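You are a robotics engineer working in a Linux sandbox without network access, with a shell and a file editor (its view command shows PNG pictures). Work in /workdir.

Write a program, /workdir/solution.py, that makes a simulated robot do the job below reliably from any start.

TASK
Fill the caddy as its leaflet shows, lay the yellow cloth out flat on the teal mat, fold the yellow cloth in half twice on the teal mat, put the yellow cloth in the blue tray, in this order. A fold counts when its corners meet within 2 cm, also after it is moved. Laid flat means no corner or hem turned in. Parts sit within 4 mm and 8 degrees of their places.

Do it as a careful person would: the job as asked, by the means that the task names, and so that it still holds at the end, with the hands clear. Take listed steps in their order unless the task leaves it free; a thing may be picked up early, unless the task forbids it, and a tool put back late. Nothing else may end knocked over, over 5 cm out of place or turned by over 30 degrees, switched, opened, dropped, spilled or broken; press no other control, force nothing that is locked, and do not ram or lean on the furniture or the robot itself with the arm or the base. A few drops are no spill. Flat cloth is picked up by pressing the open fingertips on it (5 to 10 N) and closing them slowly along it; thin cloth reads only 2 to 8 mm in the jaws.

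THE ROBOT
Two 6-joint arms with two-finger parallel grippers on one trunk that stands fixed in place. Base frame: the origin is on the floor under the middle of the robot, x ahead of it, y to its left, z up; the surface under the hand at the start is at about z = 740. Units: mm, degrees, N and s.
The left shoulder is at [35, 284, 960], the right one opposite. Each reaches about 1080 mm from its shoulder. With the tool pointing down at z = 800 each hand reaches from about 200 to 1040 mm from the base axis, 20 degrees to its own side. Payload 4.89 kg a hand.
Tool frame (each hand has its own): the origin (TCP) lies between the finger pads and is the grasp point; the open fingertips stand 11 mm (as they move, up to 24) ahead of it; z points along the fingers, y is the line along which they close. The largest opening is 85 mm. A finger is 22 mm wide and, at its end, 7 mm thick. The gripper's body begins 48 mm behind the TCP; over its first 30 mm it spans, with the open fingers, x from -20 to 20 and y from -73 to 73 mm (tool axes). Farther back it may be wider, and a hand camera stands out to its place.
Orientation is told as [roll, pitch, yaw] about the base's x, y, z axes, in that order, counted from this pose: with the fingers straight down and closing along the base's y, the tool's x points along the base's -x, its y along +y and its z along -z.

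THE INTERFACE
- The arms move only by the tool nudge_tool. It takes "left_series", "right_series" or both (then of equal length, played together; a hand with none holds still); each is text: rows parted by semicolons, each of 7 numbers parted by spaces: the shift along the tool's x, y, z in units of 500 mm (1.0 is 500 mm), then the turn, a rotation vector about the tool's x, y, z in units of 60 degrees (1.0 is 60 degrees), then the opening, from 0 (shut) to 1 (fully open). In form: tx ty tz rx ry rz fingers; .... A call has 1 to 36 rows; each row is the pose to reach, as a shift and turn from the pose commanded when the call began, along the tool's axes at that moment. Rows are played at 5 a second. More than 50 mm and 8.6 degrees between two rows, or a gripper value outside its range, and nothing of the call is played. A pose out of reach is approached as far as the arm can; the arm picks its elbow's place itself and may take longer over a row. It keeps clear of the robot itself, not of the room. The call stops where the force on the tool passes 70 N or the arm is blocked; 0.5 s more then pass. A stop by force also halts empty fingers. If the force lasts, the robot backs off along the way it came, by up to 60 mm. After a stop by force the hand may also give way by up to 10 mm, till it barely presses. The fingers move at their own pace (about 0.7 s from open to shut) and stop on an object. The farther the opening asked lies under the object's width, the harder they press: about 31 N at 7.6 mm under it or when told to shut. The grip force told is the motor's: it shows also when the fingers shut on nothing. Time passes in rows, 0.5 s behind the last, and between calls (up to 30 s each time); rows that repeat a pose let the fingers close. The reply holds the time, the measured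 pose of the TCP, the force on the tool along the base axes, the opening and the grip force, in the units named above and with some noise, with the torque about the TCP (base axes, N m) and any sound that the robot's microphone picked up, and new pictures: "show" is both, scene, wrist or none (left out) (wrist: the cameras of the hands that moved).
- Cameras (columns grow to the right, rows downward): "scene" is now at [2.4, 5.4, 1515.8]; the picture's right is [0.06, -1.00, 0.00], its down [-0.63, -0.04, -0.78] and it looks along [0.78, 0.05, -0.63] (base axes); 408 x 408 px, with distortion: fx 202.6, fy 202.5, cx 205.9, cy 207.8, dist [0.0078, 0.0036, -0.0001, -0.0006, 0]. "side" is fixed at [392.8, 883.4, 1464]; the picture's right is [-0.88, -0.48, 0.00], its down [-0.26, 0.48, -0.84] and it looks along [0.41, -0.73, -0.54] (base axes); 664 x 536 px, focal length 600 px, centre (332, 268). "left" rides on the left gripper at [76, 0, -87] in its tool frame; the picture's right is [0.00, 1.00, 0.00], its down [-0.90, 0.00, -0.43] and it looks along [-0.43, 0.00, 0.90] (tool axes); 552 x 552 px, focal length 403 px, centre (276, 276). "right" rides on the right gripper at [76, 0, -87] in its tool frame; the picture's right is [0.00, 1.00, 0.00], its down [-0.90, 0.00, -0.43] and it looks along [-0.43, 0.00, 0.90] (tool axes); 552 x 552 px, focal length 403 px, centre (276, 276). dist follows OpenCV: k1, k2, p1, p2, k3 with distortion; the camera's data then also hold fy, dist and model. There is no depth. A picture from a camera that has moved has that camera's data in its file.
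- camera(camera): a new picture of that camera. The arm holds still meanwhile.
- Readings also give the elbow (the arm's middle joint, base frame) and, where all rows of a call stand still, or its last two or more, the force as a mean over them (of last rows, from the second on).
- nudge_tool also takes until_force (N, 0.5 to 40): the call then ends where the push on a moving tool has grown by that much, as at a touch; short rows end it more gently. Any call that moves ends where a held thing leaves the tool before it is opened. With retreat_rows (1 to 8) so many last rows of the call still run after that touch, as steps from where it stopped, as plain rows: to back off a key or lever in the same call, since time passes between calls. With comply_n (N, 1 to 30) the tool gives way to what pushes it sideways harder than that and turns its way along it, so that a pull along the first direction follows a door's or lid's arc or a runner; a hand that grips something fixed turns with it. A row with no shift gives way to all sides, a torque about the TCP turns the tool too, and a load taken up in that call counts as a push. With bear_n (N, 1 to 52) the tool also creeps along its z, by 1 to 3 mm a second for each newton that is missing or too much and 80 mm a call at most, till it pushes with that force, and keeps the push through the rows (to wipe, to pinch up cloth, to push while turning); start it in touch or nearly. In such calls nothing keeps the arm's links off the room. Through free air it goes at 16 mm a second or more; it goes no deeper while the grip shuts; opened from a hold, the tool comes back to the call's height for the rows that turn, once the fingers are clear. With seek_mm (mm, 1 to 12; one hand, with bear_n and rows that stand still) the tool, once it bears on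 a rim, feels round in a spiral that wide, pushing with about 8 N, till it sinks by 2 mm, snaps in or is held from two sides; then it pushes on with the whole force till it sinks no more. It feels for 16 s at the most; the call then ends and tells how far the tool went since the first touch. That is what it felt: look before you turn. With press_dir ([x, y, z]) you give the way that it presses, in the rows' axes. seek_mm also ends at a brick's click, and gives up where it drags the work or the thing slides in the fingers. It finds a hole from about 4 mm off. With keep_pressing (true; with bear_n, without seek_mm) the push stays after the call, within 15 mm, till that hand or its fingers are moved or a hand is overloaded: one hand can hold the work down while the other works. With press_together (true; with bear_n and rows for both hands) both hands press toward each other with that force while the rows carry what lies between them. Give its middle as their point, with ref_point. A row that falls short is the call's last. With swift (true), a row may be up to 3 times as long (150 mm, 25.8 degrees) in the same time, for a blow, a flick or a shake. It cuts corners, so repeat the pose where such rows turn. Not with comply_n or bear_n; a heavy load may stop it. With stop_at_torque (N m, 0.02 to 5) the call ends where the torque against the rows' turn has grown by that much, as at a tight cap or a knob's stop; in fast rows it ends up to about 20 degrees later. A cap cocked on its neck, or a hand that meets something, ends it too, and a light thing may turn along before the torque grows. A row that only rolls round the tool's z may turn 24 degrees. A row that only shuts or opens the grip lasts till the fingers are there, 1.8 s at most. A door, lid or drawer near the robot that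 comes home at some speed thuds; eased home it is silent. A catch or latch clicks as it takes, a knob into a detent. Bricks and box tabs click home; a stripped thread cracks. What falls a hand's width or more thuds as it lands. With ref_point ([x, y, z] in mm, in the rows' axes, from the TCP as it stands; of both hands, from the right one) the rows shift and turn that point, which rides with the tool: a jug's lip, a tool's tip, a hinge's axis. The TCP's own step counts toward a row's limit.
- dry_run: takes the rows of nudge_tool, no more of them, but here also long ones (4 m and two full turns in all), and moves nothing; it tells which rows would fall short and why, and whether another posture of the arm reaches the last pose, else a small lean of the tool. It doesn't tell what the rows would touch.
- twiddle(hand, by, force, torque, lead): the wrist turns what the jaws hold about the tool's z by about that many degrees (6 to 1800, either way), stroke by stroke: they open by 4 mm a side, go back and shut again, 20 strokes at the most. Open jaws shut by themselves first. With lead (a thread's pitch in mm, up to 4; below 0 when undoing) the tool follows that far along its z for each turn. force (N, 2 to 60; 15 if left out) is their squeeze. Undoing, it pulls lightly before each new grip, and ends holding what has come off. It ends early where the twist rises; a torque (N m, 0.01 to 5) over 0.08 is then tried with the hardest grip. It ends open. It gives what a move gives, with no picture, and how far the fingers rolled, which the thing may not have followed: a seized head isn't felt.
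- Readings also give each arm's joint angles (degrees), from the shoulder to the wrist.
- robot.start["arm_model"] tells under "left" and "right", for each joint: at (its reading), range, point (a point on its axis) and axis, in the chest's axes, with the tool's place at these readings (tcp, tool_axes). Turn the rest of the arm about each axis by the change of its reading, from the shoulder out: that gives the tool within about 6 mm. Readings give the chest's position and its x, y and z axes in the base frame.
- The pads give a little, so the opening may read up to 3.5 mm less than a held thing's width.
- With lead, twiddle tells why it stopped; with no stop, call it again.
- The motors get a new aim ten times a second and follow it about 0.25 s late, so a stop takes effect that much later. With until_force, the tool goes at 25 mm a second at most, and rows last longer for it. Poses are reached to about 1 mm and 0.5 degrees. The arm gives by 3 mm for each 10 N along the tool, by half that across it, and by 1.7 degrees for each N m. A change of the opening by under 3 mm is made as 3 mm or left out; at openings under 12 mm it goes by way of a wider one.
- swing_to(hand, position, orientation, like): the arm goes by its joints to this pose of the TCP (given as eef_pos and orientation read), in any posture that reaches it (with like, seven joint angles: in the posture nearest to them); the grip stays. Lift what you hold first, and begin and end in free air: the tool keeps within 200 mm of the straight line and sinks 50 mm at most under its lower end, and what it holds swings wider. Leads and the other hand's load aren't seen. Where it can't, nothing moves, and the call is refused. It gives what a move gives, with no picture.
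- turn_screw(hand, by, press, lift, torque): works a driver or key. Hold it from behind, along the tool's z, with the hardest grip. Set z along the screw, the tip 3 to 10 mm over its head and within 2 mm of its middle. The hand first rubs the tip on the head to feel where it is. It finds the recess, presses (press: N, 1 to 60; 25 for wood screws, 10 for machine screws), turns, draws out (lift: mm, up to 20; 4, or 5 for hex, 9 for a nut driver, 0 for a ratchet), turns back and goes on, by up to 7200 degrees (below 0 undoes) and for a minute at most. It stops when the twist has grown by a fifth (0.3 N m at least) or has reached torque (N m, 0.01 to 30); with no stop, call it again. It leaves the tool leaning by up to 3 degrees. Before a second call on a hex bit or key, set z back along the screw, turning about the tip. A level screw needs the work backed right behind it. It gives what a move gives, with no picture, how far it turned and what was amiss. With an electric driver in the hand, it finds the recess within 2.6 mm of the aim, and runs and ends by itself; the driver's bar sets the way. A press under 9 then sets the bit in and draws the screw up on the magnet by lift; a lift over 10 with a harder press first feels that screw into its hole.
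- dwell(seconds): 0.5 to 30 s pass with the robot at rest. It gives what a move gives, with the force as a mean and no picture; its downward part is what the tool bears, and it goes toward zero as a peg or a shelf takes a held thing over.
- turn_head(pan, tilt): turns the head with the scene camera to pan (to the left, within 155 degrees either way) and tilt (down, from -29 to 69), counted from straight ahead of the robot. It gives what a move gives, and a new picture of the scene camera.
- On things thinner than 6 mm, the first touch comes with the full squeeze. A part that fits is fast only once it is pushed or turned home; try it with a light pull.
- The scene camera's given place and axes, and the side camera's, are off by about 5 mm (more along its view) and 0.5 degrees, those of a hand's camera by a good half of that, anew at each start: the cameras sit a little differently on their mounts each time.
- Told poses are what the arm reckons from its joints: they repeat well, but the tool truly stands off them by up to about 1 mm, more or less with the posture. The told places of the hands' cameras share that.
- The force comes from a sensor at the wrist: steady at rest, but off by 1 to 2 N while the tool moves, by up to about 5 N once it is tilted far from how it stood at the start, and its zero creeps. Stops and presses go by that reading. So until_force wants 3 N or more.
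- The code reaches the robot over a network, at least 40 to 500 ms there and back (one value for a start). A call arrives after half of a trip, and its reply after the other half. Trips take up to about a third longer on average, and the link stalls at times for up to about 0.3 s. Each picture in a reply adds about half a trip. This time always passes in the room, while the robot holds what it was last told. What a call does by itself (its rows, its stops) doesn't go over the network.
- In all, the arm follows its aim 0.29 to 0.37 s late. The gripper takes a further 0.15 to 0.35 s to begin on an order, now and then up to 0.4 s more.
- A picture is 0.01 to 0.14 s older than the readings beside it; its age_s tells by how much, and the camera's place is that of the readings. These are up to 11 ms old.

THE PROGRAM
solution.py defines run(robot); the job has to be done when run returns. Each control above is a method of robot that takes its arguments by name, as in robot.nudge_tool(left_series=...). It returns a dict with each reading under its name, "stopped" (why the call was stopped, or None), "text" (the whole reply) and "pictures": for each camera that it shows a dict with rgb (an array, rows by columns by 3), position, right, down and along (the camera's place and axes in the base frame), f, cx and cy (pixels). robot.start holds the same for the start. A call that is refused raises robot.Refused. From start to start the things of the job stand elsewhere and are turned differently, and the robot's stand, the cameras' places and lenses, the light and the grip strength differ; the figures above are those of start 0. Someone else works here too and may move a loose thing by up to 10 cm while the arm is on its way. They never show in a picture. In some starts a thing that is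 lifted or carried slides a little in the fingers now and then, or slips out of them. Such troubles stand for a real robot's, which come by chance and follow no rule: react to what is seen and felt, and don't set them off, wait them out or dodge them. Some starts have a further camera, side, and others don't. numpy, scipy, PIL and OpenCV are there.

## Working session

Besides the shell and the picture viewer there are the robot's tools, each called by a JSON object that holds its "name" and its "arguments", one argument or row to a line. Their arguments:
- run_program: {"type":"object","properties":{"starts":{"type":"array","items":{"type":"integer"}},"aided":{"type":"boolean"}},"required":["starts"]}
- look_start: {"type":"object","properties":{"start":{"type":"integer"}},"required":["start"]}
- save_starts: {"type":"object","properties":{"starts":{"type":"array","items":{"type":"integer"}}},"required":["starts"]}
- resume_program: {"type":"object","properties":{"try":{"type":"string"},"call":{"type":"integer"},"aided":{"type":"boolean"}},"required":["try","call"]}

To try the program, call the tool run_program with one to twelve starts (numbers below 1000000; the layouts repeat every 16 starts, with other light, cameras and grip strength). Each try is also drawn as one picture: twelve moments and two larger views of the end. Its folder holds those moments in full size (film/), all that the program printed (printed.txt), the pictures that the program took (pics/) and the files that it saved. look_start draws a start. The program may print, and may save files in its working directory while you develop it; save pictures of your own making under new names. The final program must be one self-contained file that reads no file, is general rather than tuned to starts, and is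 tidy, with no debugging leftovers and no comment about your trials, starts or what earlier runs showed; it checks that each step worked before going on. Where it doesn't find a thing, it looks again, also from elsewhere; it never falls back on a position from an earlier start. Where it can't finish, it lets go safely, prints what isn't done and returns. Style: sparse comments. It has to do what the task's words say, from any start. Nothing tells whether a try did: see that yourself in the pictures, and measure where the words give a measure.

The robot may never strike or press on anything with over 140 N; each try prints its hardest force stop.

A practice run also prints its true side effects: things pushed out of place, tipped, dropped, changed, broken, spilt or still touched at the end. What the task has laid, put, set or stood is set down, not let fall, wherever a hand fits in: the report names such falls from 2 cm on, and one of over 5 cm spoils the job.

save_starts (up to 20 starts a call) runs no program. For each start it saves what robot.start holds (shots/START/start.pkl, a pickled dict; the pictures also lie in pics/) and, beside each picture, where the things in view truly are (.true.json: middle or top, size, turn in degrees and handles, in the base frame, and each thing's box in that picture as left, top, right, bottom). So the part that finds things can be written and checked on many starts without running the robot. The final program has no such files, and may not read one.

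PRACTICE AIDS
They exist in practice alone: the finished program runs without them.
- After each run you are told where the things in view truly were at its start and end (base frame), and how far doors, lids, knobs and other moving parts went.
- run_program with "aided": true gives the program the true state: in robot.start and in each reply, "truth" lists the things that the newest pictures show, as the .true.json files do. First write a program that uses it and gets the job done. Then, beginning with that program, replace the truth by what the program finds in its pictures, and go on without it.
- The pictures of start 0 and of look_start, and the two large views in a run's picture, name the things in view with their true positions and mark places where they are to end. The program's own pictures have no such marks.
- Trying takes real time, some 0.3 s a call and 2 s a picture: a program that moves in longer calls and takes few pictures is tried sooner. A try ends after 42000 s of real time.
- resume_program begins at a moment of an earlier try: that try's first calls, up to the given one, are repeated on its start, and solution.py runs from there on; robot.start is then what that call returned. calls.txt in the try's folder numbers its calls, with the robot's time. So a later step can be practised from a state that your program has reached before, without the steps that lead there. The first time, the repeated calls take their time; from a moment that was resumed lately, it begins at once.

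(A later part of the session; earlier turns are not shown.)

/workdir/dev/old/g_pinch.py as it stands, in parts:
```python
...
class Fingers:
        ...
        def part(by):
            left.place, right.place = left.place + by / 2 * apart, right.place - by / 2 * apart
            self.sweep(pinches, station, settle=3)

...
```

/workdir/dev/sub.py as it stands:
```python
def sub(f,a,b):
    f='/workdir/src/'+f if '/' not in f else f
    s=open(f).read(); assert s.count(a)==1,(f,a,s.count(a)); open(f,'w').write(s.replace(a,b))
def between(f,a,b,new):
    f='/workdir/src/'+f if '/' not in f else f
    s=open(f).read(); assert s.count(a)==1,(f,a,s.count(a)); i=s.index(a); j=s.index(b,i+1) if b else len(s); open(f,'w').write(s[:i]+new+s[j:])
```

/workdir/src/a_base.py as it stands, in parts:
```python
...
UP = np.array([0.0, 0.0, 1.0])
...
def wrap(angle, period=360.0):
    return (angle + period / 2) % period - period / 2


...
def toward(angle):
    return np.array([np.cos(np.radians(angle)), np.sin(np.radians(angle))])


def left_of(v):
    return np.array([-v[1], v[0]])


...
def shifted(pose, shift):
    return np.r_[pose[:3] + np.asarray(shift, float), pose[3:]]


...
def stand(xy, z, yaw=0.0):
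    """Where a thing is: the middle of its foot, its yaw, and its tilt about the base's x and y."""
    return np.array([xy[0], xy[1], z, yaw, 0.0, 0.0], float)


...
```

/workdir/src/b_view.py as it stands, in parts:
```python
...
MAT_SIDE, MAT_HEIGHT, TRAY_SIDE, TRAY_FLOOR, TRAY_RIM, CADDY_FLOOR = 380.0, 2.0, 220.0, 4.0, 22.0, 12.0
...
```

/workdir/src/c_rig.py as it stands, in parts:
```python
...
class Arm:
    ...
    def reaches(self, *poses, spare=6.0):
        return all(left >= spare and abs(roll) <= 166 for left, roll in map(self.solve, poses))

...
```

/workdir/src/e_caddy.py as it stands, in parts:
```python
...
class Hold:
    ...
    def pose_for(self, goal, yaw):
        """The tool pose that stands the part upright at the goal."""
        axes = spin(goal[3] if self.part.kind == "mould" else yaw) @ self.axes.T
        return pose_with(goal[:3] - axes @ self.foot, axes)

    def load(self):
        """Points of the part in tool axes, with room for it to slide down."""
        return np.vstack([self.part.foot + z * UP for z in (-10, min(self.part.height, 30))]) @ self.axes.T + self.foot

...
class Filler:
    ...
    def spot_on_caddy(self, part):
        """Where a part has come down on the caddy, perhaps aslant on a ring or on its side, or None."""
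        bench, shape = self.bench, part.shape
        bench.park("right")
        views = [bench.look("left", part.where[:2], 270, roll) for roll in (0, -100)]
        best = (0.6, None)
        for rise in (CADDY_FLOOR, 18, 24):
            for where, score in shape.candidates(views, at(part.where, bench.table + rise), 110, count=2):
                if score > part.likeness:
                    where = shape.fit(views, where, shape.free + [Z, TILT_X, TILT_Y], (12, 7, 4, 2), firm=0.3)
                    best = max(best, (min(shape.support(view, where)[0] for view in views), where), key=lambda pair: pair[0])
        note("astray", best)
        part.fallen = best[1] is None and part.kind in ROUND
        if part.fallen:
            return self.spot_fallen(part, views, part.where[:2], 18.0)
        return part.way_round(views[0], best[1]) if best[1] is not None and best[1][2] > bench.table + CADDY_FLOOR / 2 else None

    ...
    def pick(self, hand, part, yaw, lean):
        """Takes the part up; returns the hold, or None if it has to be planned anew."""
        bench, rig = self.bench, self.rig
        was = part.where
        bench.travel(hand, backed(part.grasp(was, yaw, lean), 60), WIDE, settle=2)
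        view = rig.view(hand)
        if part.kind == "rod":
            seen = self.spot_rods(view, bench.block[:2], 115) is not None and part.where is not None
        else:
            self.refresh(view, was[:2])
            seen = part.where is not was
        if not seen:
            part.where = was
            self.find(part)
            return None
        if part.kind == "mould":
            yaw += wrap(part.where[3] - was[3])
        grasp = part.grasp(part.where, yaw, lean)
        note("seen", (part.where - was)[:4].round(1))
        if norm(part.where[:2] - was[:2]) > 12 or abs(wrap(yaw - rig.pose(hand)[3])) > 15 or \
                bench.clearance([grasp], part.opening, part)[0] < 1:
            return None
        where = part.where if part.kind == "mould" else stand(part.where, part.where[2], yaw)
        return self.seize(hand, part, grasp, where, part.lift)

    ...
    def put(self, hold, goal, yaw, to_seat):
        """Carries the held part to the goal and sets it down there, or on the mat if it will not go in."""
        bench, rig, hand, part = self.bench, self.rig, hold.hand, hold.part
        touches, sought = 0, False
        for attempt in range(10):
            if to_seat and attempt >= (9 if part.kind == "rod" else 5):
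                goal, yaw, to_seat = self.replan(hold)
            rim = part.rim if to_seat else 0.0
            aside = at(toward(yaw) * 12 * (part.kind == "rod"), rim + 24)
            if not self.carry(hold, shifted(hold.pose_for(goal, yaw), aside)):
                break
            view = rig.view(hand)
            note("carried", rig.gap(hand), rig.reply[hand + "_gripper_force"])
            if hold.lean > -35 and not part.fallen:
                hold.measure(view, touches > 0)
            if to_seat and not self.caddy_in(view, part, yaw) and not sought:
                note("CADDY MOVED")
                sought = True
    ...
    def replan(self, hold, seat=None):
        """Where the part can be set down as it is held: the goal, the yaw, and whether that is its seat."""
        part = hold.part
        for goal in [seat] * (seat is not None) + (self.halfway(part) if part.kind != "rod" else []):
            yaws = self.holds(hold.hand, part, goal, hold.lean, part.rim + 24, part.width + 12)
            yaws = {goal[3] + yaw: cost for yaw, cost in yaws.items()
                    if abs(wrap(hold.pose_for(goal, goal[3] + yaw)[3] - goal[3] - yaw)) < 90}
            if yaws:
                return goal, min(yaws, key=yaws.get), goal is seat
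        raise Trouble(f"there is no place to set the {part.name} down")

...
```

```bash
cd /workdir && cat src/h_cloth.py src/i_run.py
```

```text
# ---------------------------------------------------------------- spreading, folding and putting away the cloth

class Cloth:
    """The work on the cloth. It is taken by its faces where it has been made to stand over the table's edge."""

    TOP, OVERHANG, STANDOFF = MAT_HEIGHT + 1, 23.0, 3.0
    # How deep a hem lies in the jaws, and how far from its corners it is held for folding and for spreading.
    DEPTH, INSET, CLEAR = 9.0, 20.0, 42.0
    STEPS = ("the cloth is not laid flat", "it is not folded once", "it is not folded twice", "it is not in the tray")

    def __init__(self, bench):
        self.bench, self.rig, self.fingers = bench, bench.rig, Fingers(bench)
        self.edge = bench.edge
        self.lane = -np.clip(0.15 * bench.mat[1], -15, 30)
        self.xy = np.array([140.0, -320.0])
        self.misses, self.done, self.shoved = 0, 0, False

    def run(self):
        for _ in range(3):
            self.done = 0
            outline = self.spread()
            try:
                for step in (self.fold_once, self.fold_again, self.put_away):
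                    self.done += 1
                    outline = step(outline)
                return
            except Setback as setback:
                note("@@SETBACK", setback)
                self.set_down()
        raise Trouble("the cloth went wrong three times")

    # -- looking

    def outline(self, views, layers=1):
        outline = Outline(self.bench, views, self.xy, THICKNESS[layers])
        if not outline.found:
            raise Setback("the cloth is not where it was")
        return outline

    def find(self, layers=1):
        """The cloth's whole outline, wherever it lies, as the right hand sees it from two sides or more."""
        bench, arm, views = self.bench, self.rig.arms["right"], []

        def sighted(view, xy):
            outline = Outline(bench, [view], own_axes(xy, bench.mat), THICKNESS[layers])
            return outline.middle if outline.found else None

        bench.park("left")
        for yaw in (0, 90, -50, 140, 30):
            xy = bench.on_mat(*self.xy)[:2]
            views.append(bench.look("right", xy, 410, roll=yaw - arm.bearing(xy)))
            outline = Outline(bench, views, self.xy, THICKNESS[layers])
            if not outline.found:
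                self.xy, views = bench.search("yellow cloth", sighted, xy), []
                bench.park("left")
            elif outline.whole and len(views) > 1:
                break
            else:
                self.xy = outline.middle if outline.whole else (outline.middle + outline.points[outline.cut].mean(0)) / 2
        outline = self.outline(views, layers)
        self.xy = outline.middle
        note("@find", len(views), round(outline.share, 2), show=outline)
        return outline

    def watch(self, hands, x, y, span, bank):
        """What these hands see from well above the table, their cameras looking in from both sides."""
        fingers, ways = self.fingers, {}
        for hand in hands:
            side = OUTER[hand]
            own = y + side * span / 2
            if len(hands) == 1:
                own = side * max(side * own, side * fingers.tips(other(hand))[1] + 180)
            ways[hand] = [fingers.in_reach(hand, fingers.pose(Grip((x, own), 0.0, side, bank=bank), WIDE, 250))]
        if len(hands) > 1 and fingers.tips("left")[1] - fingers.tips("right")[1] < 150:
            ways = {h: [shifted(self.rig.pose(h), (0, 70 * OUTER[h], 40))] + way for h, way in ways.items()}
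        stopped = self.rig.move(ways, gaps=dict.fromkeys(hands, WIDE), step=44, settle=3)
        fingers.check(stopped != SHORT and stopped)
        return {hand: self.rig.view(hand) for hand in hands}

    def watch_edge(self, hands, y, span):
        self.xy = np.array([self.edge + 120, y])
        return self.watch(hands, self.edge - 75, y, span, 25)

    def see(self, xy, layers=1):
        """The outline of the cloth that has been laid down here."""
        self.xy = np.array(xy)
        outline = self.outline(self.watch(HANDS, xy[0] - 45, xy[1], 220, 10).values(), layers)
        note("@see", round(outline.share, 2), outline.whole, sides_of(outline.box())[:2], sides_of(outline.quad()).round(),
             [(round(c.angle), round(c.blunt), round(c.merit, 1)) for c in outline.corners], show=outline)
        self.xy = outline.middle
        return outline

    # -- taking

    def take_heap(self, outline):
        """Pinches the cloth near a tip that sticks out, and a little off the cloth's diagonal."""
        fingers = self.fingers
        gap = min(40.0 + 10 * self.misses, 70)
        tip = max(outline.points, key=lambda p: norm(p - outline.middle) - 0.5 * norm(p))
        near = outline.points[np.abs(np.linalg.norm(outline.points - tip, axis=1) - 50) < 3]
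        inward = unit(near.mean(0) - tip)
        target = tip + (gap / 2 + 21) * inward - 14 * left_of(inward) * np.sign(left_of(inward)[0])
        spots = outline.origin + 4 * np.argwhere(outline.depths[::4, ::4] > 9)[:, ::-1]
        base = own_axes(self.rig.arms["right"].base, self.bench.mat)
        best = (np.inf, None)
        for xy in sorted(spots, key=lambda p: norm(p - target)):
            if norm(xy - target) / 4 > best[0]:
                break
            for out in heading(xy - base) + np.array([90, 70, 110, 50, 130]):
                if outline.depth(np.array([xy + a * (gap / 2 + 3) * toward(out) for a in (-1, 1)])).min() > 5:
                    grip = Grip(xy, self.TOP, 1, out)
                    best = min(best, (fingers.orient("right", grip, gap) + norm(xy - target) / 4, grip), key=lambda b: b[0])
        grip = best[1]
        if grip is None:
            raise Trouble("the cloth is out of reach")
        seen = self.outline([fingers.hover("right", grip, 170)])
        note("@hover", tip, target, grip.place, seen.depth(grip.place[None]), norm(seen.middle - outline.middle), show=seen)
        if np.linalg.norm(seen.points - tip, axis=1).min() > 18 or seen.depth(grip.place[None])[0] < 4:
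            raise Setback("the cloth is not where it was")
        if not fingers.pinch("right", grip, gap):
            self.misses += 1
            raise Setback("the fingers shut on nothing")
        away = unit(base - grip.place)
        grip = grip.but(out=heading(away), lean=0.0, side=np.sign(toward(grip.out + 90 * grip.side) @ left_of(away)))
        fingers.sweep({"right": grip}, (30, 200, 0), (70, 410, 0), step=28, settle=0)

    def take_tip(self, hand, outline):
        """Takes the cloth by the tip that trails toward the robot. The other hand holds on, if there is room for it."""
        fingers, holder, slid = self.fingers, other(hand), False
        for _ in range(8):
            tip = outline.points[np.argmin(outline.points[:, 0])]
            missing = tip[0] - (self.edge - self.OVERHANG - 4)
            if slid and missing < 11:
                y = outline.points[np.abs(outline.points[:, 0] - tip[0] - 6) < 6, 1]
                grips = {hand: Grip((self.edge - self.STANDOFF, y[np.abs(y - tip[1]) < 25].mean()), 2.0, OUTER[hand])}
                fingers.clamp(grips)
                fingers.lift(grips)
                return
            row = np.c_[np.full(121, max(tip[0] + 46, self.edge + 16)), tip[1] + np.arange(-60, 61)]
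            press = row[np.argmax(np.minimum(outline.depth(row), 18) - np.abs(row[:, 1] - tip[1]) / 10)]
            held, step, slid = fingers.tips(holder), missing if missing > 16 or slid else -50.0, False
            if fingers.holds(holder):
                step = step / np.ceil(abs(step) / 80)
                if norm(held[:2] - (step, 0) - press) < 165:
                    self.make_room(holder)
                    step = 0
                else:
                    fingers.sweep({holder: Grip(held, self.TOP, OUTER[holder], lean=10.0)},
                                  (step, held[2] - self.TOP, -15), settle=0)
                    step = max(step, 0)
            if step:
                fingers.slide({hand: Grip(press, self.TOP, -1, 90, lean=22.0)}, 12.0, np.array([-step, 0]))
                slid = step > 0
            outline = self.outline(self.watch_edge([hand], tip[1], 200).values())
            note("@tip", outline.points[:, 0].min() - self.edge, show=outline)
        raise Setback("the cloth does not slide")

    def make_room(self, hand):
        """Lays down what this hand holds, and takes the hand away."""
        grips = {hand: Grip(self.fingers.tips(hand), self.TOP, OUTER[hand], lean=10.0)}
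        self.fingers.sweep(grips, (-20, self.lowest(moved(grips, (20, 0))), 0))
        self.fingers.drop(hand)
        self.bench.park(hand)

    def slide_hem(self, left, right, overhang=None):
        """Slides the hem between these corners over the table's edge; returns its y."""
        middle, span, out = (left + right) / 2, norm(left - right), heading(left - right) + 90
        if overhang is None:
            # How far a drooping hem hangs cannot be seen, so it comes back onto the table first.
            overhang = self.OVERHANG if min(left[0], right[0]) > self.edge - 8 else -25.0
        goal = np.array([self.edge - overhang, np.clip(middle[1], self.lane - 25, self.lane + 25)])
        behind = self.edge + 18 - min(goal[0], left[0], right[0])
        if span > 200:
            presses = {h: Grip(goal + (behind, side * (span / 2 - 42)), self.TOP, -1, 90) for h, side in OUTER.items()}
        else:
            if middle[0] + behind > -MAT_SIDE / 2 - 12:
                # Fingertips that step off the mat would drag the top layer alone.
                behind = 15 - MAT_SIDE / 2 - goal[0]
            presses = {"right": Grip(goal + (behind, 0), self.TOP, -1, 90)}
        self.slide_to(presses, goal, middle, out, 40.0 if span > 200 else 76.0)
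        return goal[1]

    def slide_to(self, presses, goal, middle, out, gap):
        """Slides a hem from middle, facing out, to the goal, facing the robot. The presses are given at their end."""
        angle, end = wrap(180 - out), middle_of(presses)
        start = middle + spin(-angle)[:2, :2] @ (end - goal)
        self.fingers.slide(moved(presses, start - end, -angle), gap, end - start, angle)
        self.shoved = goal[0] < self.edge

    def hem_at_edge(self, hands, y, inset, layers):
        """The grips for the hem near the table's edge, how far it stands over at each, and its ends."""
        views = self.watch_edge(hands, y, 220 * (len(hands) - 1))
        box = self.outline(views.values(), layers).box()
        own = {hand: self.outline([views.get(hand, views["right"])], layers) for hand in HANDS}
        corners = {hand: own[hand].tip_near(xy) for hand, xy in zip(HANDS, box)}
        lean = np.clip((250 + 2 * inset - norm(box[0] - box[1])) / 6, 0, 24) * (len(hands) - 1)
        grips = {hand: Grip((self.edge - self.STANDOFF, corners[hand][1] - OUTER[hand] * inset), 2.0, OUTER[hand], lean=lean)
                 for hand in hands}
        over = np.array([self.edge - own[hand].nearest_at(grip.place[1]) for hand, grip in grips.items()])
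        note("@hem", over, [c.round() for c in corners.values()], show=own["left"], also=own["right"])
        ends = list(corners.values())
        if len(hands) > 1 and np.isfinite(over).all():
            ends = [np.array([self.edge - o, end[1]]) for o, end in zip(over, ends)]
        return grips, over, ends

    def take_hem(self, y, inset, layers):
        """Takes the hem that lies about the table's edge, this far in from its corners; returns the grips."""
        fingers, stacked = self.fingers, layers > 2
        hands, aim = (["right"], self.OVERHANG + 4) if stacked else (HANDS, self.OVERHANG)
        for attempt in range(8):
            grips, over, ends = self.hem_at_edge(hands, y, inset, layers)
            least = aim - (4 if stacked else 16 if self.shoved else 10)
            if least < over.min() and over.max() < aim + 10 + 3 * stacked:
                fingers.clamp(grips)
                gaps = [self.rig.gap(hand) for hand in hands]
                shallow = stacked and gaps[0] < 2.35 and aim < self.OVERHANG + 10
                if all(map(fingers.holds, hands)) and max(gaps) < 6 and not shallow:
                    fingers.lift(grips)
                    return grips
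                fingers.slip_out(grips)
                if max(gaps) >= 6:
                    # A crease that stands on end keeps the jaws from gripping the layers around it.
                    inset += 14 * (attempt + 1) * (-1) ** attempt
                elif stacked:
                    aim = self.OVERHANG + 11
                else:
                    aim, y = self.OVERHANG - 3, self.slide_hem(*ends, -25.0)
            else:
                y = self.slide_hem(*ends, aim if stacked or over.max() < 8 else None)
        raise Setback("the hem cannot be taken")

    def set_down(self):
        """Lays on the mat whatever the hands may still hold, and frees them."""
        rig, fingers = self.rig, self.fingers
        for hand in HANDS:
            x, _, z = fingers.tips(hand)
            if rig.gaps[hand] == 0 and z < 85 and x > self.edge - 20:
                fingers.drop(hand)
        holding = [hand for hand in HANDS if rig.gaps[hand] == 0]
        for hand in HANDS:
            if hand not in holding:
                self.bench.park(hand)
        if holding:
            self.xy = np.array([60.0, self.lane])
            grips = abreast(self.xy, 170 * (len(holding) - 1), self.TOP)
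            rig.move({h: [fingers.in_reach(h, fingers.pose(grips[h], 0, z)) for z in (fingers.tips(h)[2], 15)]
                      for h in holding}, step=20)
            fingers.drop(*holding)

    # -- spreading

    def lowest(self, grips):
        """How low the hands may go here."""
        return next((z for z in range(15, 150, 15)
                     if self.bench.clearance([self.fingers.pose(g, 50, z) for g in grips.values()], 50).min() > 15), 150)

    def trail(self, hands):
        """Hangs the cloth from these hands before the table, and draws it up over the edge; returns its y."""
        fingers, front, self.shoved = self.fingers, np.array([self.edge - 55, self.lane - 15]), False
        if len(hands) == 1:
            hand, side = hands[0], OUTER[hands[0]]
            fingers.sweep({hand: Grip(front, self.TOP, side)}, (0, 410, 0), step=28)
            fingers.sweep({hand: Grip(front, self.TOP, side)}, (0, 220, 0), (-100, 120, 0), step=28, settle=0)
            fingers.sweep({hand: Grip(front + (370, side * 125), self.TOP, side, lean=10.0)}, (0, 90, -10))
            return front[1] + side * 35
        span = np.clip(norm(fingers.tips("left") - fingers.tips("right")) - 25, 170, 300)
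        fingers.sweep(abreast(front, span, self.TOP, 25), (-120, 170, 15), (0, 320, 0), step=26)
        span = fingers.stretch(410)
        fingers.sweep(abreast(front, span, self.TOP, 25), (0, 305, 0), (-10, 190, 0), step=24, settle=0)
        grips = abreast(front + (370 if span < 305 else 300, 0), span, self.TOP, 10)
        height = self.lowest(grips)
        fingers.sweep(grips, (130, max(80, height), -5), (0, height, -5), step=18)
        return front[1]

    def open_out(self, outline):
        """The lowest tip of a hanging cloth is a corner; hung by that and one more spot, it is a neighbouring corner."""
        fingers, hands = self.fingers, ["right"]
        self.take_heap(outline)
        for _ in range(8):
            y = self.trail(hands)
            if len(hands) > 1:
                fingers.drop(hands.pop(0))
            free = other(hands[0])
            outline = self.outline(self.watch_edge([free], y, 60).values())
            note("@trailed", round(outline.share, 2), outline.points[:, 0].min() - self.edge, outline.open_hem(), show=outline)
            if outline.open_hem():
                self.set_down()
                return y
            try:
                self.take_tip(free, outline)
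            except Setback as setback:
                if str(setback) != SHORT or fingers.holds(free) or not fingers.holds(hands[0]):
                    raise
                # The holding arm is in the way.
                note("@@ROOM")
                self.bench.park(free)
                self.make_room(hands[0])
                self.take_tip(free, self.outline(self.watch_edge([free], y, 60).values()))
            hands = [hand for hand in hands if fingers.holds(hand)] + [free]
        raise Setback("the cloth does not open out")

    def lay_flat(self, y):
        """Hangs the cloth by its near hem, with its side hems free to fall open, and lays it toward the robot."""
        fingers = self.fingers
        grips = self.take_hem(y, self.CLEAR, 1)
        middle, hang = np.array([-MAT_SIDE / 2 + 38, self.lane]), CLOTH_SIDE - self.DEPTH
        span = grips["left"].place[1] - grips["right"].place[1]
        fingers.sweep(abreast(middle, span, self.TOP, 8), (20, 190, 30), (-100, hang + 40, 15), step=26)
        grips = abreast(middle, fingers.stretch(span + 6), self.TOP, 8)
        fingers.sweep(grips, (-130, hang + 40, 15), (-298, hang + 35, 25), (-300, hang + 7, 25), step=24, settle=4)
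        fingers.sweep(grips, (-245, hang - 30, 25), (-120, 122, 35), (-25, 22, 50), (0, 8, 52), step=18)
        fingers.slip_out(grips)
        return self.see(middle + (CLOTH_SIDE / 2 - self.DEPTH, 0))

    def turn_over(self, y):
        """Brings the far hem to the front, so that the near one gets its turn to hang free."""
        self.take_hem(y, self.CLEAR, 1)
        y = self.trail(HANDS)
        self.fingers.drop(*HANDS)
        return y

    def spread(self):
        """Returns the outline of the flat cloth."""
        outline, lays = None, 0
        for _ in range(12):
            try:
                outline = outline or self.find()
                if np.abs(outline.points).max() < MAT_SIDE / 2 + 4 and outline.flat(lenience=max(0, lays - 1)):
                    return outline
                y = self.slide_hem(*outline.quad()[:2]) if outline.open_hem() else self.open_out(outline)
                if lays and outline.open_hem():
                    y = self.turn_over(y)
                outline, lays = self.lay_flat(y), lays + 1
            except Setback as setback:
                note("@@SETBACK", setback)
                self.set_down()
                outline = None
        raise Trouble("the cloth will not lie flat")

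    # -- folding

    def fold(self, y, layers, near, allowance=0.0):
        """Hangs the cloth by its near hem, draws half of it up over the table's edge and brings the hem back over that."""
        fingers, thickness = self.fingers, THICKNESS[layers]
        grips = self.take_hem(y, self.INSET, layers)
        offsets = {hand: np.array([-self.DEPTH, side * self.INSET]) for hand, side in OUTER.items()}
        hang, rest = CLOTH_SIDE - self.DEPTH, CLOTH_SIDE / 2 - self.DEPTH
        grips = {hand: grip.but(z=MAT_HEIGHT + thickness) for hand, grip in grips.items()}
        grips = moved(grips, (near + self.DEPTH, self.lane) - middle_of(grips))
        front = near + self.DEPTH - self.edge + 50
        fingers.sweep(grips, (front - 40, 190, 30), (front, hang + 25, 8), step=24, settle=3)
        fingers.sweep(grips, (front, hang - 35, 0), (-60, hang - 35, -5), (-rest - 28, rest + 8, -5),
                      (-rest + 25, rest - 4, -8), step=16, settle=3)
        lower = {}
        for hand, grip in grips.items():
            outline = self.outline([self.rig.view(hand)], layers)
            corner = outline.corner_near(grip.place + offsets[hand], 55)
            note("@lower", hand, corner and (corner.tip - grip.place - offsets[hand], corner.tip, corner.merit), show=outline)
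            if corner is None:
                raise Setback("the lower hem does not lie flat")
            lower[hand] = corner.tip
        upper = {hand: grip.place + offsets[hand] for hand, grip in grips.items()}
        angle = heading(lower["left"] - lower["right"]) - heading(upper["left"] - upper["right"])
        ends = np.mean([lower[h] - spin(angle)[:2, :2] @ offsets[h] for h in HANDS], 0) + (allowance, 0)
        grips = moved(grips, ends - middle_of(grips), angle)
        fingers.sweep(grips, (-rest + 30, rest - 8, 5), (-65, 90, 25), (-30, 48, 42), step=14)
        fingers.sweep(grips, (0, 9 + thickness, 50), step=10)
        note("@@placed", eyes=grips)
        fingers.slip_out(grips)
        outline = self.see(ends + (rest / 2, 0), 2 * layers)
        if np.abs(sides_of(outline.box())[:2] - (CLOTH_SIDE / layers, CLOTH_SIDE / 2)).max() > 35:
            raise Setback("the fold is not even")
        return outline

    def fold_once(self, flat):
        note("@FLAT")
        return self.fold(self.slide_hem(*flat.quad()[:2]), 1, -168.0)

    def fold_again(self, strip):
        """Turns the doubled cloth so that one end stands over the edge, and folds it from there."""
        note("@FOLD1")
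        box, goal = strip.box(), np.array([self.edge - self.OVERHANG, self.lane])
        near, ends = ("right", box[1:3]) if self.bench.mat[1] > 0 else ("left", box[[3, 0]])
        presses = {near: Grip(goal + (50, 0), self.TOP, -1, 90, 8), other(near): Grip(goal + (262, 0), self.TOP, -1, 90)}
        self.slide_to(presses, goal, ends.mean(0), heading(ends[0] - ends[1]) + 90, 64.0)
        # Two layers reach farther as they settle.
        return self.fold(goal[1], 2, -176.0, allowance=5.5)

    def put_away(self, stack):
        bench, fingers = self.bench, self.fingers
        note("@FOLD2")
        bench.park("left")
        fingers.slide({"right": Grip(stack.box().mean(0), self.TOP, -1, 0)}, 76.0, np.zeros(2), 180)
        grips = self.take_hem(stack.middle[1], CLOTH_SIDE / 4, 4)
        hang, aside = CLOTH_SIDE / 2 - self.DEPTH, grips["right"].place[1] - self.xy[1]
        fingers.sweep(grips, (-60, 110, 35), (-90, hang + 60, 10), settle=0)
        for looks_left in range(4, -1, -1):
            out, tray = 180 + wrap(bench.tray[3] - bench.mat[3], 90), own_axes(bench.tray, bench.mat)
            grips = {"right": Grip(tray + 58 * toward(out) + aside * toward(out - 90), TRAY_FLOOR, -1, out)}
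            fingers.sweep(grips, (-150, hang + 70, 10), step=26, settle=3)
            if not looks_left or self.tray_stands():
                break
        # The tray's far rim combs the free corners straight.
        fingers.sweep(grips, (-215, hang + 60, 10), (-215, hang - 8, 10), step=16)
        fingers.sweep(grips, (-130, hang - 12, 15), (-55, hang - 60, 25), (0, 12, 40), step=14)
        fingers.slip_out(grips, 0.9)
        self.xy = tray
        outline = self.find(4)
        note("@TRAY", sides_of(outline.box())[:2])
        rim = placed(np.c_[outline.points, np.zeros(len(outline.points))], bench.mat)
        if np.abs(own_axes(rim, bench.tray)).max() > TRAY_SIDE / 2 + 4:
            raise Setback("the cloth is not in the tray")
        if sides_of(outline.box()).max() > CLOTH_SIDE / 2 + 9.5:
            raise Setback("the layers have shifted")

    def tray_stands(self):
        """Looks past the hanging cloth at the tray, notes where it is, and tells whether it has stayed."""
        bench, view = self.bench, self.rig.view("right")
        view.clear *= cv2.dilate(view.colour("yellow"), np.ones((13, 13))) < 0.3
        was = bench.tray
        best = TRAY.fit([view], was, reaches=(7, 4, 2))
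        if TRAY.support(view, best)[0] < 0.85:
            fits = [TRAY.fit([view], where, reaches=(14, 7, 4, 2)) for where, _ in TRAY.candidates([view], was[:3], 130)]
            best = max(fits + [best], key=lambda where: np.prod(TRAY.support(view, where)))
        note("@tray", best - was, TRAY.support(view, best))
        if TRAY.support(view, best)[0] > 0.6:
            bench.tray = best
        return norm(bench.tray[:2] - was[:2]) < 8


def run(robot):
    bench = Bench(robot)
    filler, cloth = Filler(bench), None
    try:
        filler.run(bench.survey())
        cloth = Cloth(bench)
        cloth.run()
    except Exception as trouble:
        missing = [f"the {part.name} is not in the caddy" for part in bench.parts if not part.seated]
        print(f"Stopped: {trouble}. Not done:", "; ".join(missing + list(Cloth.STEPS[cloth.done if cloth else 0:])))
        with contextlib.suppress(Trouble):
            filler.let_go()
            if cloth:
                cloth.set_down()
    for hand in HANDS if bench.mat is not None else ():
        with contextlib.suppress(Trouble):
            bench.park(hand)
```

```bash
cd /workdir && cp -r src dev/old/src_055 && PYTHONPATH=dev python3 - <<'E'
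from sub import *
f='src/e_caddy.py'
sub(f,'''        where = part.where if part.kind == "mould" else stand(part.where, part.where[2], yaw)
        return self.seize''','''        where = stand(part.where, part.where[2], yaw)
        if part.kind == "mould":
            # The jaws level it across, but not lengthwise.
            across = left_of(toward(part.where[3]))
            where = np.r_[part.where[:4], (part.where[4:] @ across) * across]
        return self.seize''')
sub(f,'''    def load(self):
''','''    def reaches(self, goal, yaw):
        pose = self.pose_for(goal, yaw)
        return self.rig.arms[self.hand].reaches(pose, shifted(pose, (self.part.rim + 24) * UP), spare=4.5)

    def load(self):
''')
sub(f,'''                goal, yaw, to_seat = self.replan(hold)
            rim =''','''                goal, yaw, to_seat = self.replan(hold)
            elif not part.fallen and not hold.reaches(goal, yaw):
                goal, yaw, to_seat = self.replan(hold, goal if to_seat else None)
            rim =''')
sub(f,'''                    if abs(wrap(hold.pose_for(goal, goal[3] + yaw)[3] - goal[3] - yaw)) < 90}''',
'''                    if abs(wrap(hold.pose_for(goal, goal[3] + yaw)[3] - goal[3] - yaw)) < 90
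                    and hold.reaches(goal, goal[3] + yaw)}''')
sub(f,'for rise in (CADDY_FLOOR, 18, 24):','for rise in (CADDY_FLOOR, 18, 24, 44):')
E
cat src/g_fingers.py; cat dev/mock.py | head -80; cat dev/clean.py
```

```text
# ---------------------------------------------------------------- handling cloth

OUTER = {"left": 1.0, "right": -1.0}


class Grip:
    """Where a hand's fingertips are, in the mat's axes. They close along out, and a bank points them away from it."""

    def __init__(self, place, z, side, out=180.0, lean=0.0, bank=0.0):
        self.place, self.z, self.side, self.out = np.array(place[:2], float), z, side, out
        self.lean, self.bank = lean, bank

    def but(self, **changes):
        changed = copy.copy(self)
        vars(changed).update(changes)
        return changed


def middle_of(grips):
    return np.mean([grip.place for grip in grips.values()], 0)


def moved(grips, shift, angle=0.0):
    """The same grips, turned about their middle and shifted together."""
    middle = middle_of(grips)
    return {hand: grip.but(place=middle + shift + spin(angle)[:2, :2] @ (grip.place - middle), out=grip.out + angle)
            for hand, grip in grips.items()}


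def abreast(middle, span, z, lean=0.0):
    return {hand: Grip(middle + np.array([0.0, side * span / 2]), z, side, lean=lean) for hand, side in OUTER.items()}


class Fingers:
    """The ways in which the hands take, slide, carry and let go of cloth."""

    GIVE = 0.3

    def __init__(self, bench):
        self.bench, self.rig = bench, bench.rig

    def pose(self, grip, gap=0.0, above=0.0):
        out = self.bench.mat[3] + grip.out
        yaw = out + 90 * grip.side
        axes = turn(at(toward(out + 90), 0), grip.bank) @ axes_of(pose_of((0, 0, 0), yaw, grip.lean))
        tips = self.bench.on_mat(*grip.place, grip.z + above + 11 * abs(axes[2, 0]))
        pose = pose_with(tips - tip_ahead(gap) * axes[:, 2], axes)
        pose[3] = yaw + wrap(pose[3] - yaw)
        return pose

    def ground(self, grip):
        return self.bench.ground(self.bench.on_mat(*grip.place))

    def tips(self, hand):
        """Where the shut fingertips are, in the mat's axes."""
        tips = backed(self.rig.pose(hand), -tip_ahead(0))[:3]
        return at(own_axes(tips, self.bench.mat), tips[2] - self.bench.table)

    def in_reach(self, hand, pose):
        """The pose, tipped outward about the shut fingertips as far as the arm needs."""
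        arm, tips = self.rig.arms[hand], backed(pose, -tip_ahead(0))[:3]
        for tilt in range(0, 63, 3):
            axes = turn(at(toward(arm.bearing(tips) - 90), 0), tilt) @ axes_of(pose)
            tipped = backed(pose_with(tips, axes), tip_ahead(0))
            if arm.solve(tipped)[0] >= 12 or axes[2, 2] > -0.55:
                break
        return tipped

    @staticmethod
    def check(stopped):
        if stopped:
            raise Setback(stopped)

    def holds(self, hand):
        return self.rig.gaps[hand] == 0 and self.rig.gap(hand) > 0.6

    def rise(self, *hands, by=70.0):
        self.rig.move({h: [self.in_reach(h, shifted(self.rig.pose(h), z * UP)) for z in (15, by)] for h in hands},
                      step=22, settle=0)

    # -- a pinch from above

    def orient(self, hand, grip, gap):
        """Gives the grip its best side for the camera and its best lean; returns what they cost."""
        arm, best = self.rig.arms[hand], (np.inf, grip.side, 0.0)
        for lean in (0, 8, -8, 16, -16, 24, -24, 31, -31, 37, -37):
            for side in (1, -1) if abs(lean) / 7 < best[0] else ():
                poses = [self.pose(grip.but(side=side, lean=lean), *how) for how in ((gap, 0), (0, 25))]
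                if arm.reaches(*poses, spare=9):
                    room = self.bench.clearance(poses[:1], gap)[0]
                    cost = abs(lean) / 7 + abs(arm.solve(poses[0])[1]) / 120 + max(0, 24 - room) / 3
                    if room > 6 and cost < best[0]:
                        best = (cost, side, lean)
        cost, grip.side, grip.lean = best
        return cost

    def hover(self, hand, grip, back):
        pose = self.rig.arms[hand].within(backed(self.pose(grip, WIDE), back), 12)
        self.check(self.bench.travel(hand, pose, WIDE, settle=2))
        return self.rig.view(hand)

    def pinch(self, hand, grip, gap, force=8.0):
        """Presses the open fingertips on the cloth and shuts them along it."""
        rig = self.rig
        self.check(rig.go(hand, self.in_reach(hand, self.pose(grip, gap, 60)), self.pose(grip, gap, 22),
                          gap=gap, step=18, settle=3))
        zero = rig.force(hand)[2]
        rig.go(hand, self.pose(grip, gap, -8), step=5, until_force=3)
        for _ in range(4):
            push = rig.force(hand)[2] - zero
            note("press", round(push, 1), self.tips(hand))
            if abs(push - force) < 0.25 * force:
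                break
            rig.go(hand, shifted(rig.pose(hand), -(self.GIVE * (force - push) + 1.3 * (push < 2)) * UP), settle=2)
        here, gaps = rig.pose(hand), np.linspace(gap, 0, int(gap / 4.4) + 2)
        rig.play({hand: [(backed(here, tip_ahead(a) - tip_ahead(gap)), b) for a, b in zip(gaps, gaps[1:])]
                  + [(backed(here, tip_ahead(0) - tip_ahead(gap)), 0.0)] * 3})
        self.rise(hand, by=30)
        note("@@pinched", grip.place, grip.out, grip.lean, rig.gap(hand))
        return self.holds(hand)

    # -- at the table's edge

    def slide(self, presses, gap, shift, angle=0.0):
        """Presses the fingertips lightly on the cloth, and moves it with them."""
        rig = self.rig
        above = {h: [self.in_reach(h, self.pose(p, gap, 70)), self.pose(p, gap, 25)] for h, p in presses.items()}
        self.check(rig.move(above, gaps=dict.fromkeys(presses, gap), step=30, settle=1))
        zero = {h: rig.force(h) for h in presses}
        rig.move({h: [self.pose(p, gap, 5)] for h, p in presses.items()}, step=8, settle=0)
        bearing = {"bear_n": 6.5}
        if len(presses) == 1:
            bearing["press_dir"] = [float(v) for v in -UP @ axes_of(rig.pose(*presses))]
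        for _ in range(4):
            rig.move({h: [rig.pose(h)] for h in presses}, settle=5, **bearing)
            if min((rig.force(h) - zero[h])[2] for h in presses) > 2.5:
                break
        sunk = {h: (rig.pose(h) - self.pose(p, gap))[2] - self.ground(p) for h, p in presses.items()}
        note("pressed", [(p.z, rig.force(h) - zero[h]) for h, p in presses.items()])
        reach = norm(shift) + np.radians(abs(angle)) * max(norm(p.place - middle_of(presses)) for p in presses.values())
        shares = np.linspace(0, 1, 2 + int(max(reach, abs(angle) * 1.3) / 9))[1:]
        ways = [moved(presses, share * shift, share * angle) for share in shares]
        rig.play({h: [(self.pose(way[h], gap, sunk[h] + self.ground(way[h])), gap) for way in ways + ways[-1:]]
                  for h in presses}, **bearing)
        note("@@slid", shift, angle, rig.reply["stopped"], [(self.tips(h), rig.force(h) - zero[h]) for h in presses])
        self.rise(*presses)

    def clamp(self, grips, gap=66.0, bank=62.0):
        """Takes cloth that droops over the table's edge by its faces: the lower finger comes up under it."""
        rig = self.rig

        def poses(*stations):
            return {hand: [self.pose(grip.but(place=grip.place + (g / 2 * toward(bank)[0] - out, 0), bank=bank), g,
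                                     g / 2 * toward(bank)[1] + above) for out, above, g in stations]
                    for hand, grip in grips.items()}

        self.check(rig.move(poses((45, 40, gap), (45, -42, gap)), gaps=dict.fromkeys(grips, gap)))
        self.check(rig.move(poses((0, -42, gap)), step=8, until_force=8))
        note("@@under", [g.place for g in grips.values()], eyes=grips)
        self.check(rig.move(poses((0, -17, gap), (8, 0, gap)), step=7, settle=0))
        note("@@scooped", eyes=grips)
        gaps = np.r_[np.linspace(gap, 0, 4)[1:], 0]
        rig.play({hand: list(zip(way, gaps)) for hand, way in poses(*[(8, 0, g) for g in gaps]).items()})
        note("@@clamped", [rig.gap(h) for h in grips], eyes=grips)

    def lift(self, grips):
        self.sweep(grips, (8, 10, 62), (-8, 45, 55), settle=0)

    # -- in the air

    def sweep(self, grips, *stations, step=20, settle=2):
        """Carries the cloth through stations: how far toward out from the grips, how high, and how banked."""
        self.check(self.rig.move({
            hand: [self.in_reach(hand, self.pose(grip.but(place=grip.place + along * toward(grip.out), bank=bank), 0, above))
                   for along, above, bank in stations] for hand, grip in grips.items()}, step=step, settle=settle))
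        note("@@swept" if settle else "swept", stations[-1], [(self.rig.gap(h), self.tips(h).round()) for h in grips])
        if not all(map(self.holds, grips)):
            raise Setback("the cloth has slipped from the fingers")

    def stretch(self, most):
        """Parts the hands till the cloth between them is taut; returns how far apart they may stay."""
        rig = self.rig
        span = norm(self.tips("left") - self.tips("right"))
        apart = at(toward(self.bench.mat[3] + 90), 0) * max(most - span, 0) / 2
        stopped = rig.move({h: [shifted(rig.pose(h), side * apart)] for h, side in OUTER.items()}, step=3, until_force=3)
        note("stretch", span, norm(self.tips("left") - self.tips("right")), stopped, rig.force("left"), rig.force("right"))
        return norm(self.tips("left") - self.tips("right")) - (10 if stopped else 4)

    def drop(self, *hands):
        self.rig.grip(dict.fromkeys(hands, 50.0), rows=1)
        self.rise(*hands)

    def slip_out(self, grips, rising=0.1):
        """Lifts the upper finger off the cloth and draws the lower one out from under it."""
        rig, rows = self.rig, {}
        for hand, grip in grips.items():
            gap, here = rig.gap(hand) + 16, rig.pose(hand)
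            closing = axes_of(here)[:, 1]
            here = shifted(here, 8 * closing * np.sign(closing[2]))
            out = at(toward(self.bench.mat[3] + grip.out), rising)
            rows[hand] = [(shifted(here, far * out), gap) for far in (0, 0, 0, 0, 5, 10, 16, 23, 30, 38)]
        rig.play(rows)
        self.rise(*grips)
import sys,pickle,time,traceback; sys.path.insert(0,'/workdir/dev')
from util import *
from scipy.spatial.transform import Rotation as Ro
N=load(); globals().update(N); VERB=sys.argv[2:3]==['v']
N['note']=lambda *a,**k: VERB and print(*[str(x)[:150] for x in a]) if str(a[0]) not in('press','closed','stretch') else None
def box(c,a,b): return np.array(c)+np.array([[-1,1],[-1,-1],[1,-1],[1,1]])*[a/2,b/2]
def balls(arm,pose):
    A=axes_of(pose); b=hand_balls(50)[-5:]; c=pose[:3]-arm.tool*A[:,2]; out=at(toward(arm.bearing(c)),0); ac=np.cross(UP,out); link=unit(np.cross(A[:,2],ac))
    w2=c-arm.wrist*link; w1=w2-arm.offset*ac*.95; inn=unit(w2-w1); v=w1-arm.base; r,z=v@out,v[2]; d=min(np.hypot(r,z),816)
    a=np.arctan2(z,r)+np.arccos(np.clip((425**2+d*d-392**2)/(2*425*d),-1,1)); el=arm.base+425*(np.cos(a)*out+np.sin(a)*UP)
    P=[c-15*A[:,2],c+35*A[:,2],w2-15*link,w2+35*link,w1-15*inn,w1+45*inn]+[w1+t*(el-w1) for t in(.2,.4,.6,.8,1)]
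    return np.vstack([np.c_[b[:,:3]@A.T+pose[:3],b[:,3]],np.c_[P,np.full(len(P),46)]])
class Mock:
    def __init__(s,start):
        s.start=pickle.load(open(f'/workdir/shots/{start}/start.pkl','rb')); s.T=truth(start); s.y0=s.T['teal mat']['top'][1]
        s.P={h:pose_of(s.start[h+'_eef_pos']) for h in HANDS}; s.g={h:85. for h in HANDS}; s.n=0; s.arms={h:Arm(s.start,h) for h in HANDS}; s.t=0; s.bad={}; s.taut=335
    Refused=KeyboardInterrupt
    def rep(s,stopped=None):
        r={'stopped':stopped,'text':''}
        for h in HANDS:
            p=s.P[h]; tip=backed(p,-tip_ahead(s.g[h]))[2]-11*abs(axes_of(p)[2,0])
            r.update({h+'_eef_pos':p[:3],h+'_orientation':[p[5],-p[4],p[3]],h+'_finger_gap':max(s.g[h],2.),h+'_wrist_force':[0,0,max(0,743-tip)/.3*(p[0]>585)],h+'_ft_torque':[0,0,0],h+'_gripper_force':0})
        return r
    def flag(s,what,v):
        k=(what,'/'.join(f'{f.name}:{f.lineno}' for f in traceback.extract_stack() if f.name not in('<module>','one','run','nudge_tool','flag','play','move','go','g','spread','check'))[-60:]); s.bad[k]=round(min(s.bad.get(k,1e9),v))
    def nudge_tool(s,until_force=None,**k):
        s.n+=1; R={h:np.array([list(map(float,r.split())) for r in k[h+'_series'].split(';')]) for h in HANDS if h+'_series' in k}; P0=dict(s.P)
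        n=len(next(iter(R.values()))); assert n<=36 and all(len(r)==n for r in R.values()); s.t+=.8
        for i in range(n):
            s.t+=.2
            for h in R:
                r=R[h][i]; A=axes_of(P0[h]); last=s.P[h]
                p=pose_with(P0[h][:3]+A@r[:3]*500,A@Ro.from_rotvec(r[3:6]*60,degrees=True).as_matrix())
                assert norm(p[:3]-last[:3])<=50 and np.degrees(Ro.from_matrix(axes_of(p).T@axes_of(last)).magnitude())<=8.6,(p,last)
                sp,roll=s.arms[h].solve(p)
                if sp<0 or abs(roll)>170: s.flag('REACH'+h,min(sp,170-abs(roll)))
                s.P[h]=p; s.g[h]=r[6]*85
                if p[2]<950 and p[0]>600 and (c:=s.b.clearance([p],round(s.g[h],-1))[0])<8: s.flag('room'+h,c)
            W=[balls(s.arms[h],s.P[h]) for h in HANDS]
            d=(np.linalg.norm(W[0][:,None,:3]-W[1][:,:3],axis=2)-W[0][:,3:]-W[1][:,3]).min()
            if d<35: s.flag('hands',d)
            if until_force and (any(s.rep()[h+'_wrist_force'][2]>3 for h in R) or len(R)>1 and s.P['left'][2]>1000 and norm(s.P['left'][:3]-s.P['right'][:3])>s.taut): return s.rep('force')
        return s.rep()
    def camera(s,camera):
        p=s.P[camera]; A=axes_of(p); C=A@CAMERA_AXES; pos=p[:3]+A@CAMERA
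        pic=dict(rgb=np.full((552,552,3),200,np.uint8),position=pos,right=C[:,0],down=C[:,1],along=C[:,2],f=403.,cx=276.,cy=276.)
        v=View(pic)
        for poly,z,col in ((box((820,s.y0),380,380),742,(30,130,130)),(box((730,s.y0-335),220,220),755,(40,80,170)),(s.c+(820,s.y0),743,(210,180,50))):
            cv2.fillPoly(pic['rgb'],[(v.project(np.c_[poly,np.full(len(poly),z)])*16).astype(np.int32)],col,cv2.LINE_AA,4)
        return {**s.rep(),'pictures':{camera:pic}}
def one(start):
    m=Mock(start); b=m.b=Bench(m); T=m.T; y0=m.y0; b.rig.gains={h:np.ones(3) for h in HANDS}; b.rig.mounts={h:np.zeros(6) for h in HANDS}
    b.mat=stand((820,y0),740); b.tray=stand((730,y0-335),740); b.edge=-240.
    b.caddy=stand(T["pouring caddy"]["centre"],740,T["pouring caddy"]["yaw"]); b.block=stand(T["rod block"]["centre"],740,T["rod block"]["yaw"])
    for p in b.parts: w=placed(p.seat,b.caddy); p.where=stand(w,w[2],b.caddy[3])
    c=np.array(T['yellow cloth']['own_corners'])[:,:2]-(820,y0); m.c=np.array([c[3],c[3]+80*toward(heading(c[0]-c[3])-15),c[0],c[1],c[1]+(60,40),c[3]+(35,-90)])
    C=Cloth(b); F=C.fingers; yc=C.lane
    def hook(o,name,fn,before=False):
        f=getattr(o,name)
        def g(*a,**k):
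            if before: fn(*a,**k)
            r=f(*a,**k)
            if not before: fn(*a,**k)
            return r
        setattr(o,name,g)
    def put(c): m.c=np.array(c,float)
    kite=lambda L,sd:np.array([(30,0),(-110,60),(-160,55),(-215,10),(-150,-60)])*(L/245,1)+(45-30*L/245,yc-15+sd*35)+(0,0)
    seq=iter(([kite(150,-1),kite(300,1)] if len(sys.argv)>3 else [kite(265,-1)])+[np.array([(5,160),(-205,20),(5,-160)])+(0,yc-15),box((-65,yc-15),275,275)])
    def trailed(hands): put(next(seq)); m.taut=335 if len(hands)==1 else 275
    hook(C,'trail',trailed)
    def slid(p,gap,shift,angle=0): mid=middle_of(p); put((m.c-mid)@spin(angle)[:2,:2].T+mid+shift); print('slide',shift.round(),round(angle),end='; ')
    hook(F,'slide',slid)
    seen=iter([box((-25,yc),295,295),box((-77,yc),146,290),box((-98,yc),148,148)])
    hook(C,'see',lambda *a:(put(next(seen)),print('see',m.n,round(m.t),end='; ')),True)
    lows=iter([None,box((-65,yc),160,290),box((-85,yc),160,146),box((-90,-335),148,148)])
    def took(*a):
        c=next(lows)
        if c is not None: put(c)
    hook(C,'take_hem',took)
    sd=C.set_down
import ast,glob,re
s=''.join(open(f).read() for f in sorted(glob.glob('/workdir/src/[a-z]_*.py')))
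t=ast.parse(s); L=s.split('\n'); kill=set()
for n in ast.walk(t):
    if isinstance(n,ast.Expr) and isinstance(n.value,ast.Call) and getattr(n.value.func,'id','')=='note': kill|=set(range(n.lineno-1,n.end_lineno))
s='\n'.join(l for i,l in enumerate(L) if i not in kill).replace('except Setback as setback:','except Setback:'); s=re.sub(r'\n{4,}','\n\n\n',s)
open('/workdir/solution.py','w').write(s); t=ast.parse(s)
print(len(s.split('\n')),'lines; longest',max(map(len,s.split('\n'))),'; >130:',sum(len(l)>130 for l in s.split('\n')))
for f in ast.walk(t):
    if isinstance(f,ast.FunctionDef):
        st={n.id for n in ast.walk(f) if isinstance(n,ast.Name) and isinstance(n.ctx,ast.Store)}|{a.arg for a in f.args.args}|{h.name for h in ast.walk(f) if isinstance(h,ast.ExceptHandler) and h.name}
        ld={n.id for n in ast.walk(f) if isinstance(n,ast.Name) and isinstance(n.ctx,ast.Load)}
        u=st-ld-{'_','self'}
        if u: print('unused in',f.name,u)
names=[n.name for n in ast.walk(t) if isinstance(n,(ast.FunctionDef,ast.ClassDef))]+[x.id for n in t.body if isinstance(n,ast.Assign) for g in n.targets for x in ast.walk(g) if isinstance(x,ast.Name)]
names+=[n.attr for n in ast.walk(t) if isinstance(n,ast.Attribute) and isinstance(n.ctx,ast.Store)]
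print('never used:',{n for n in names if len(re.findall(r'\b'+n+r'\b',s))<2 and not n.startswith('__')}, 'note' in re.findall(r'\bnote\b(?=\()',s))
```

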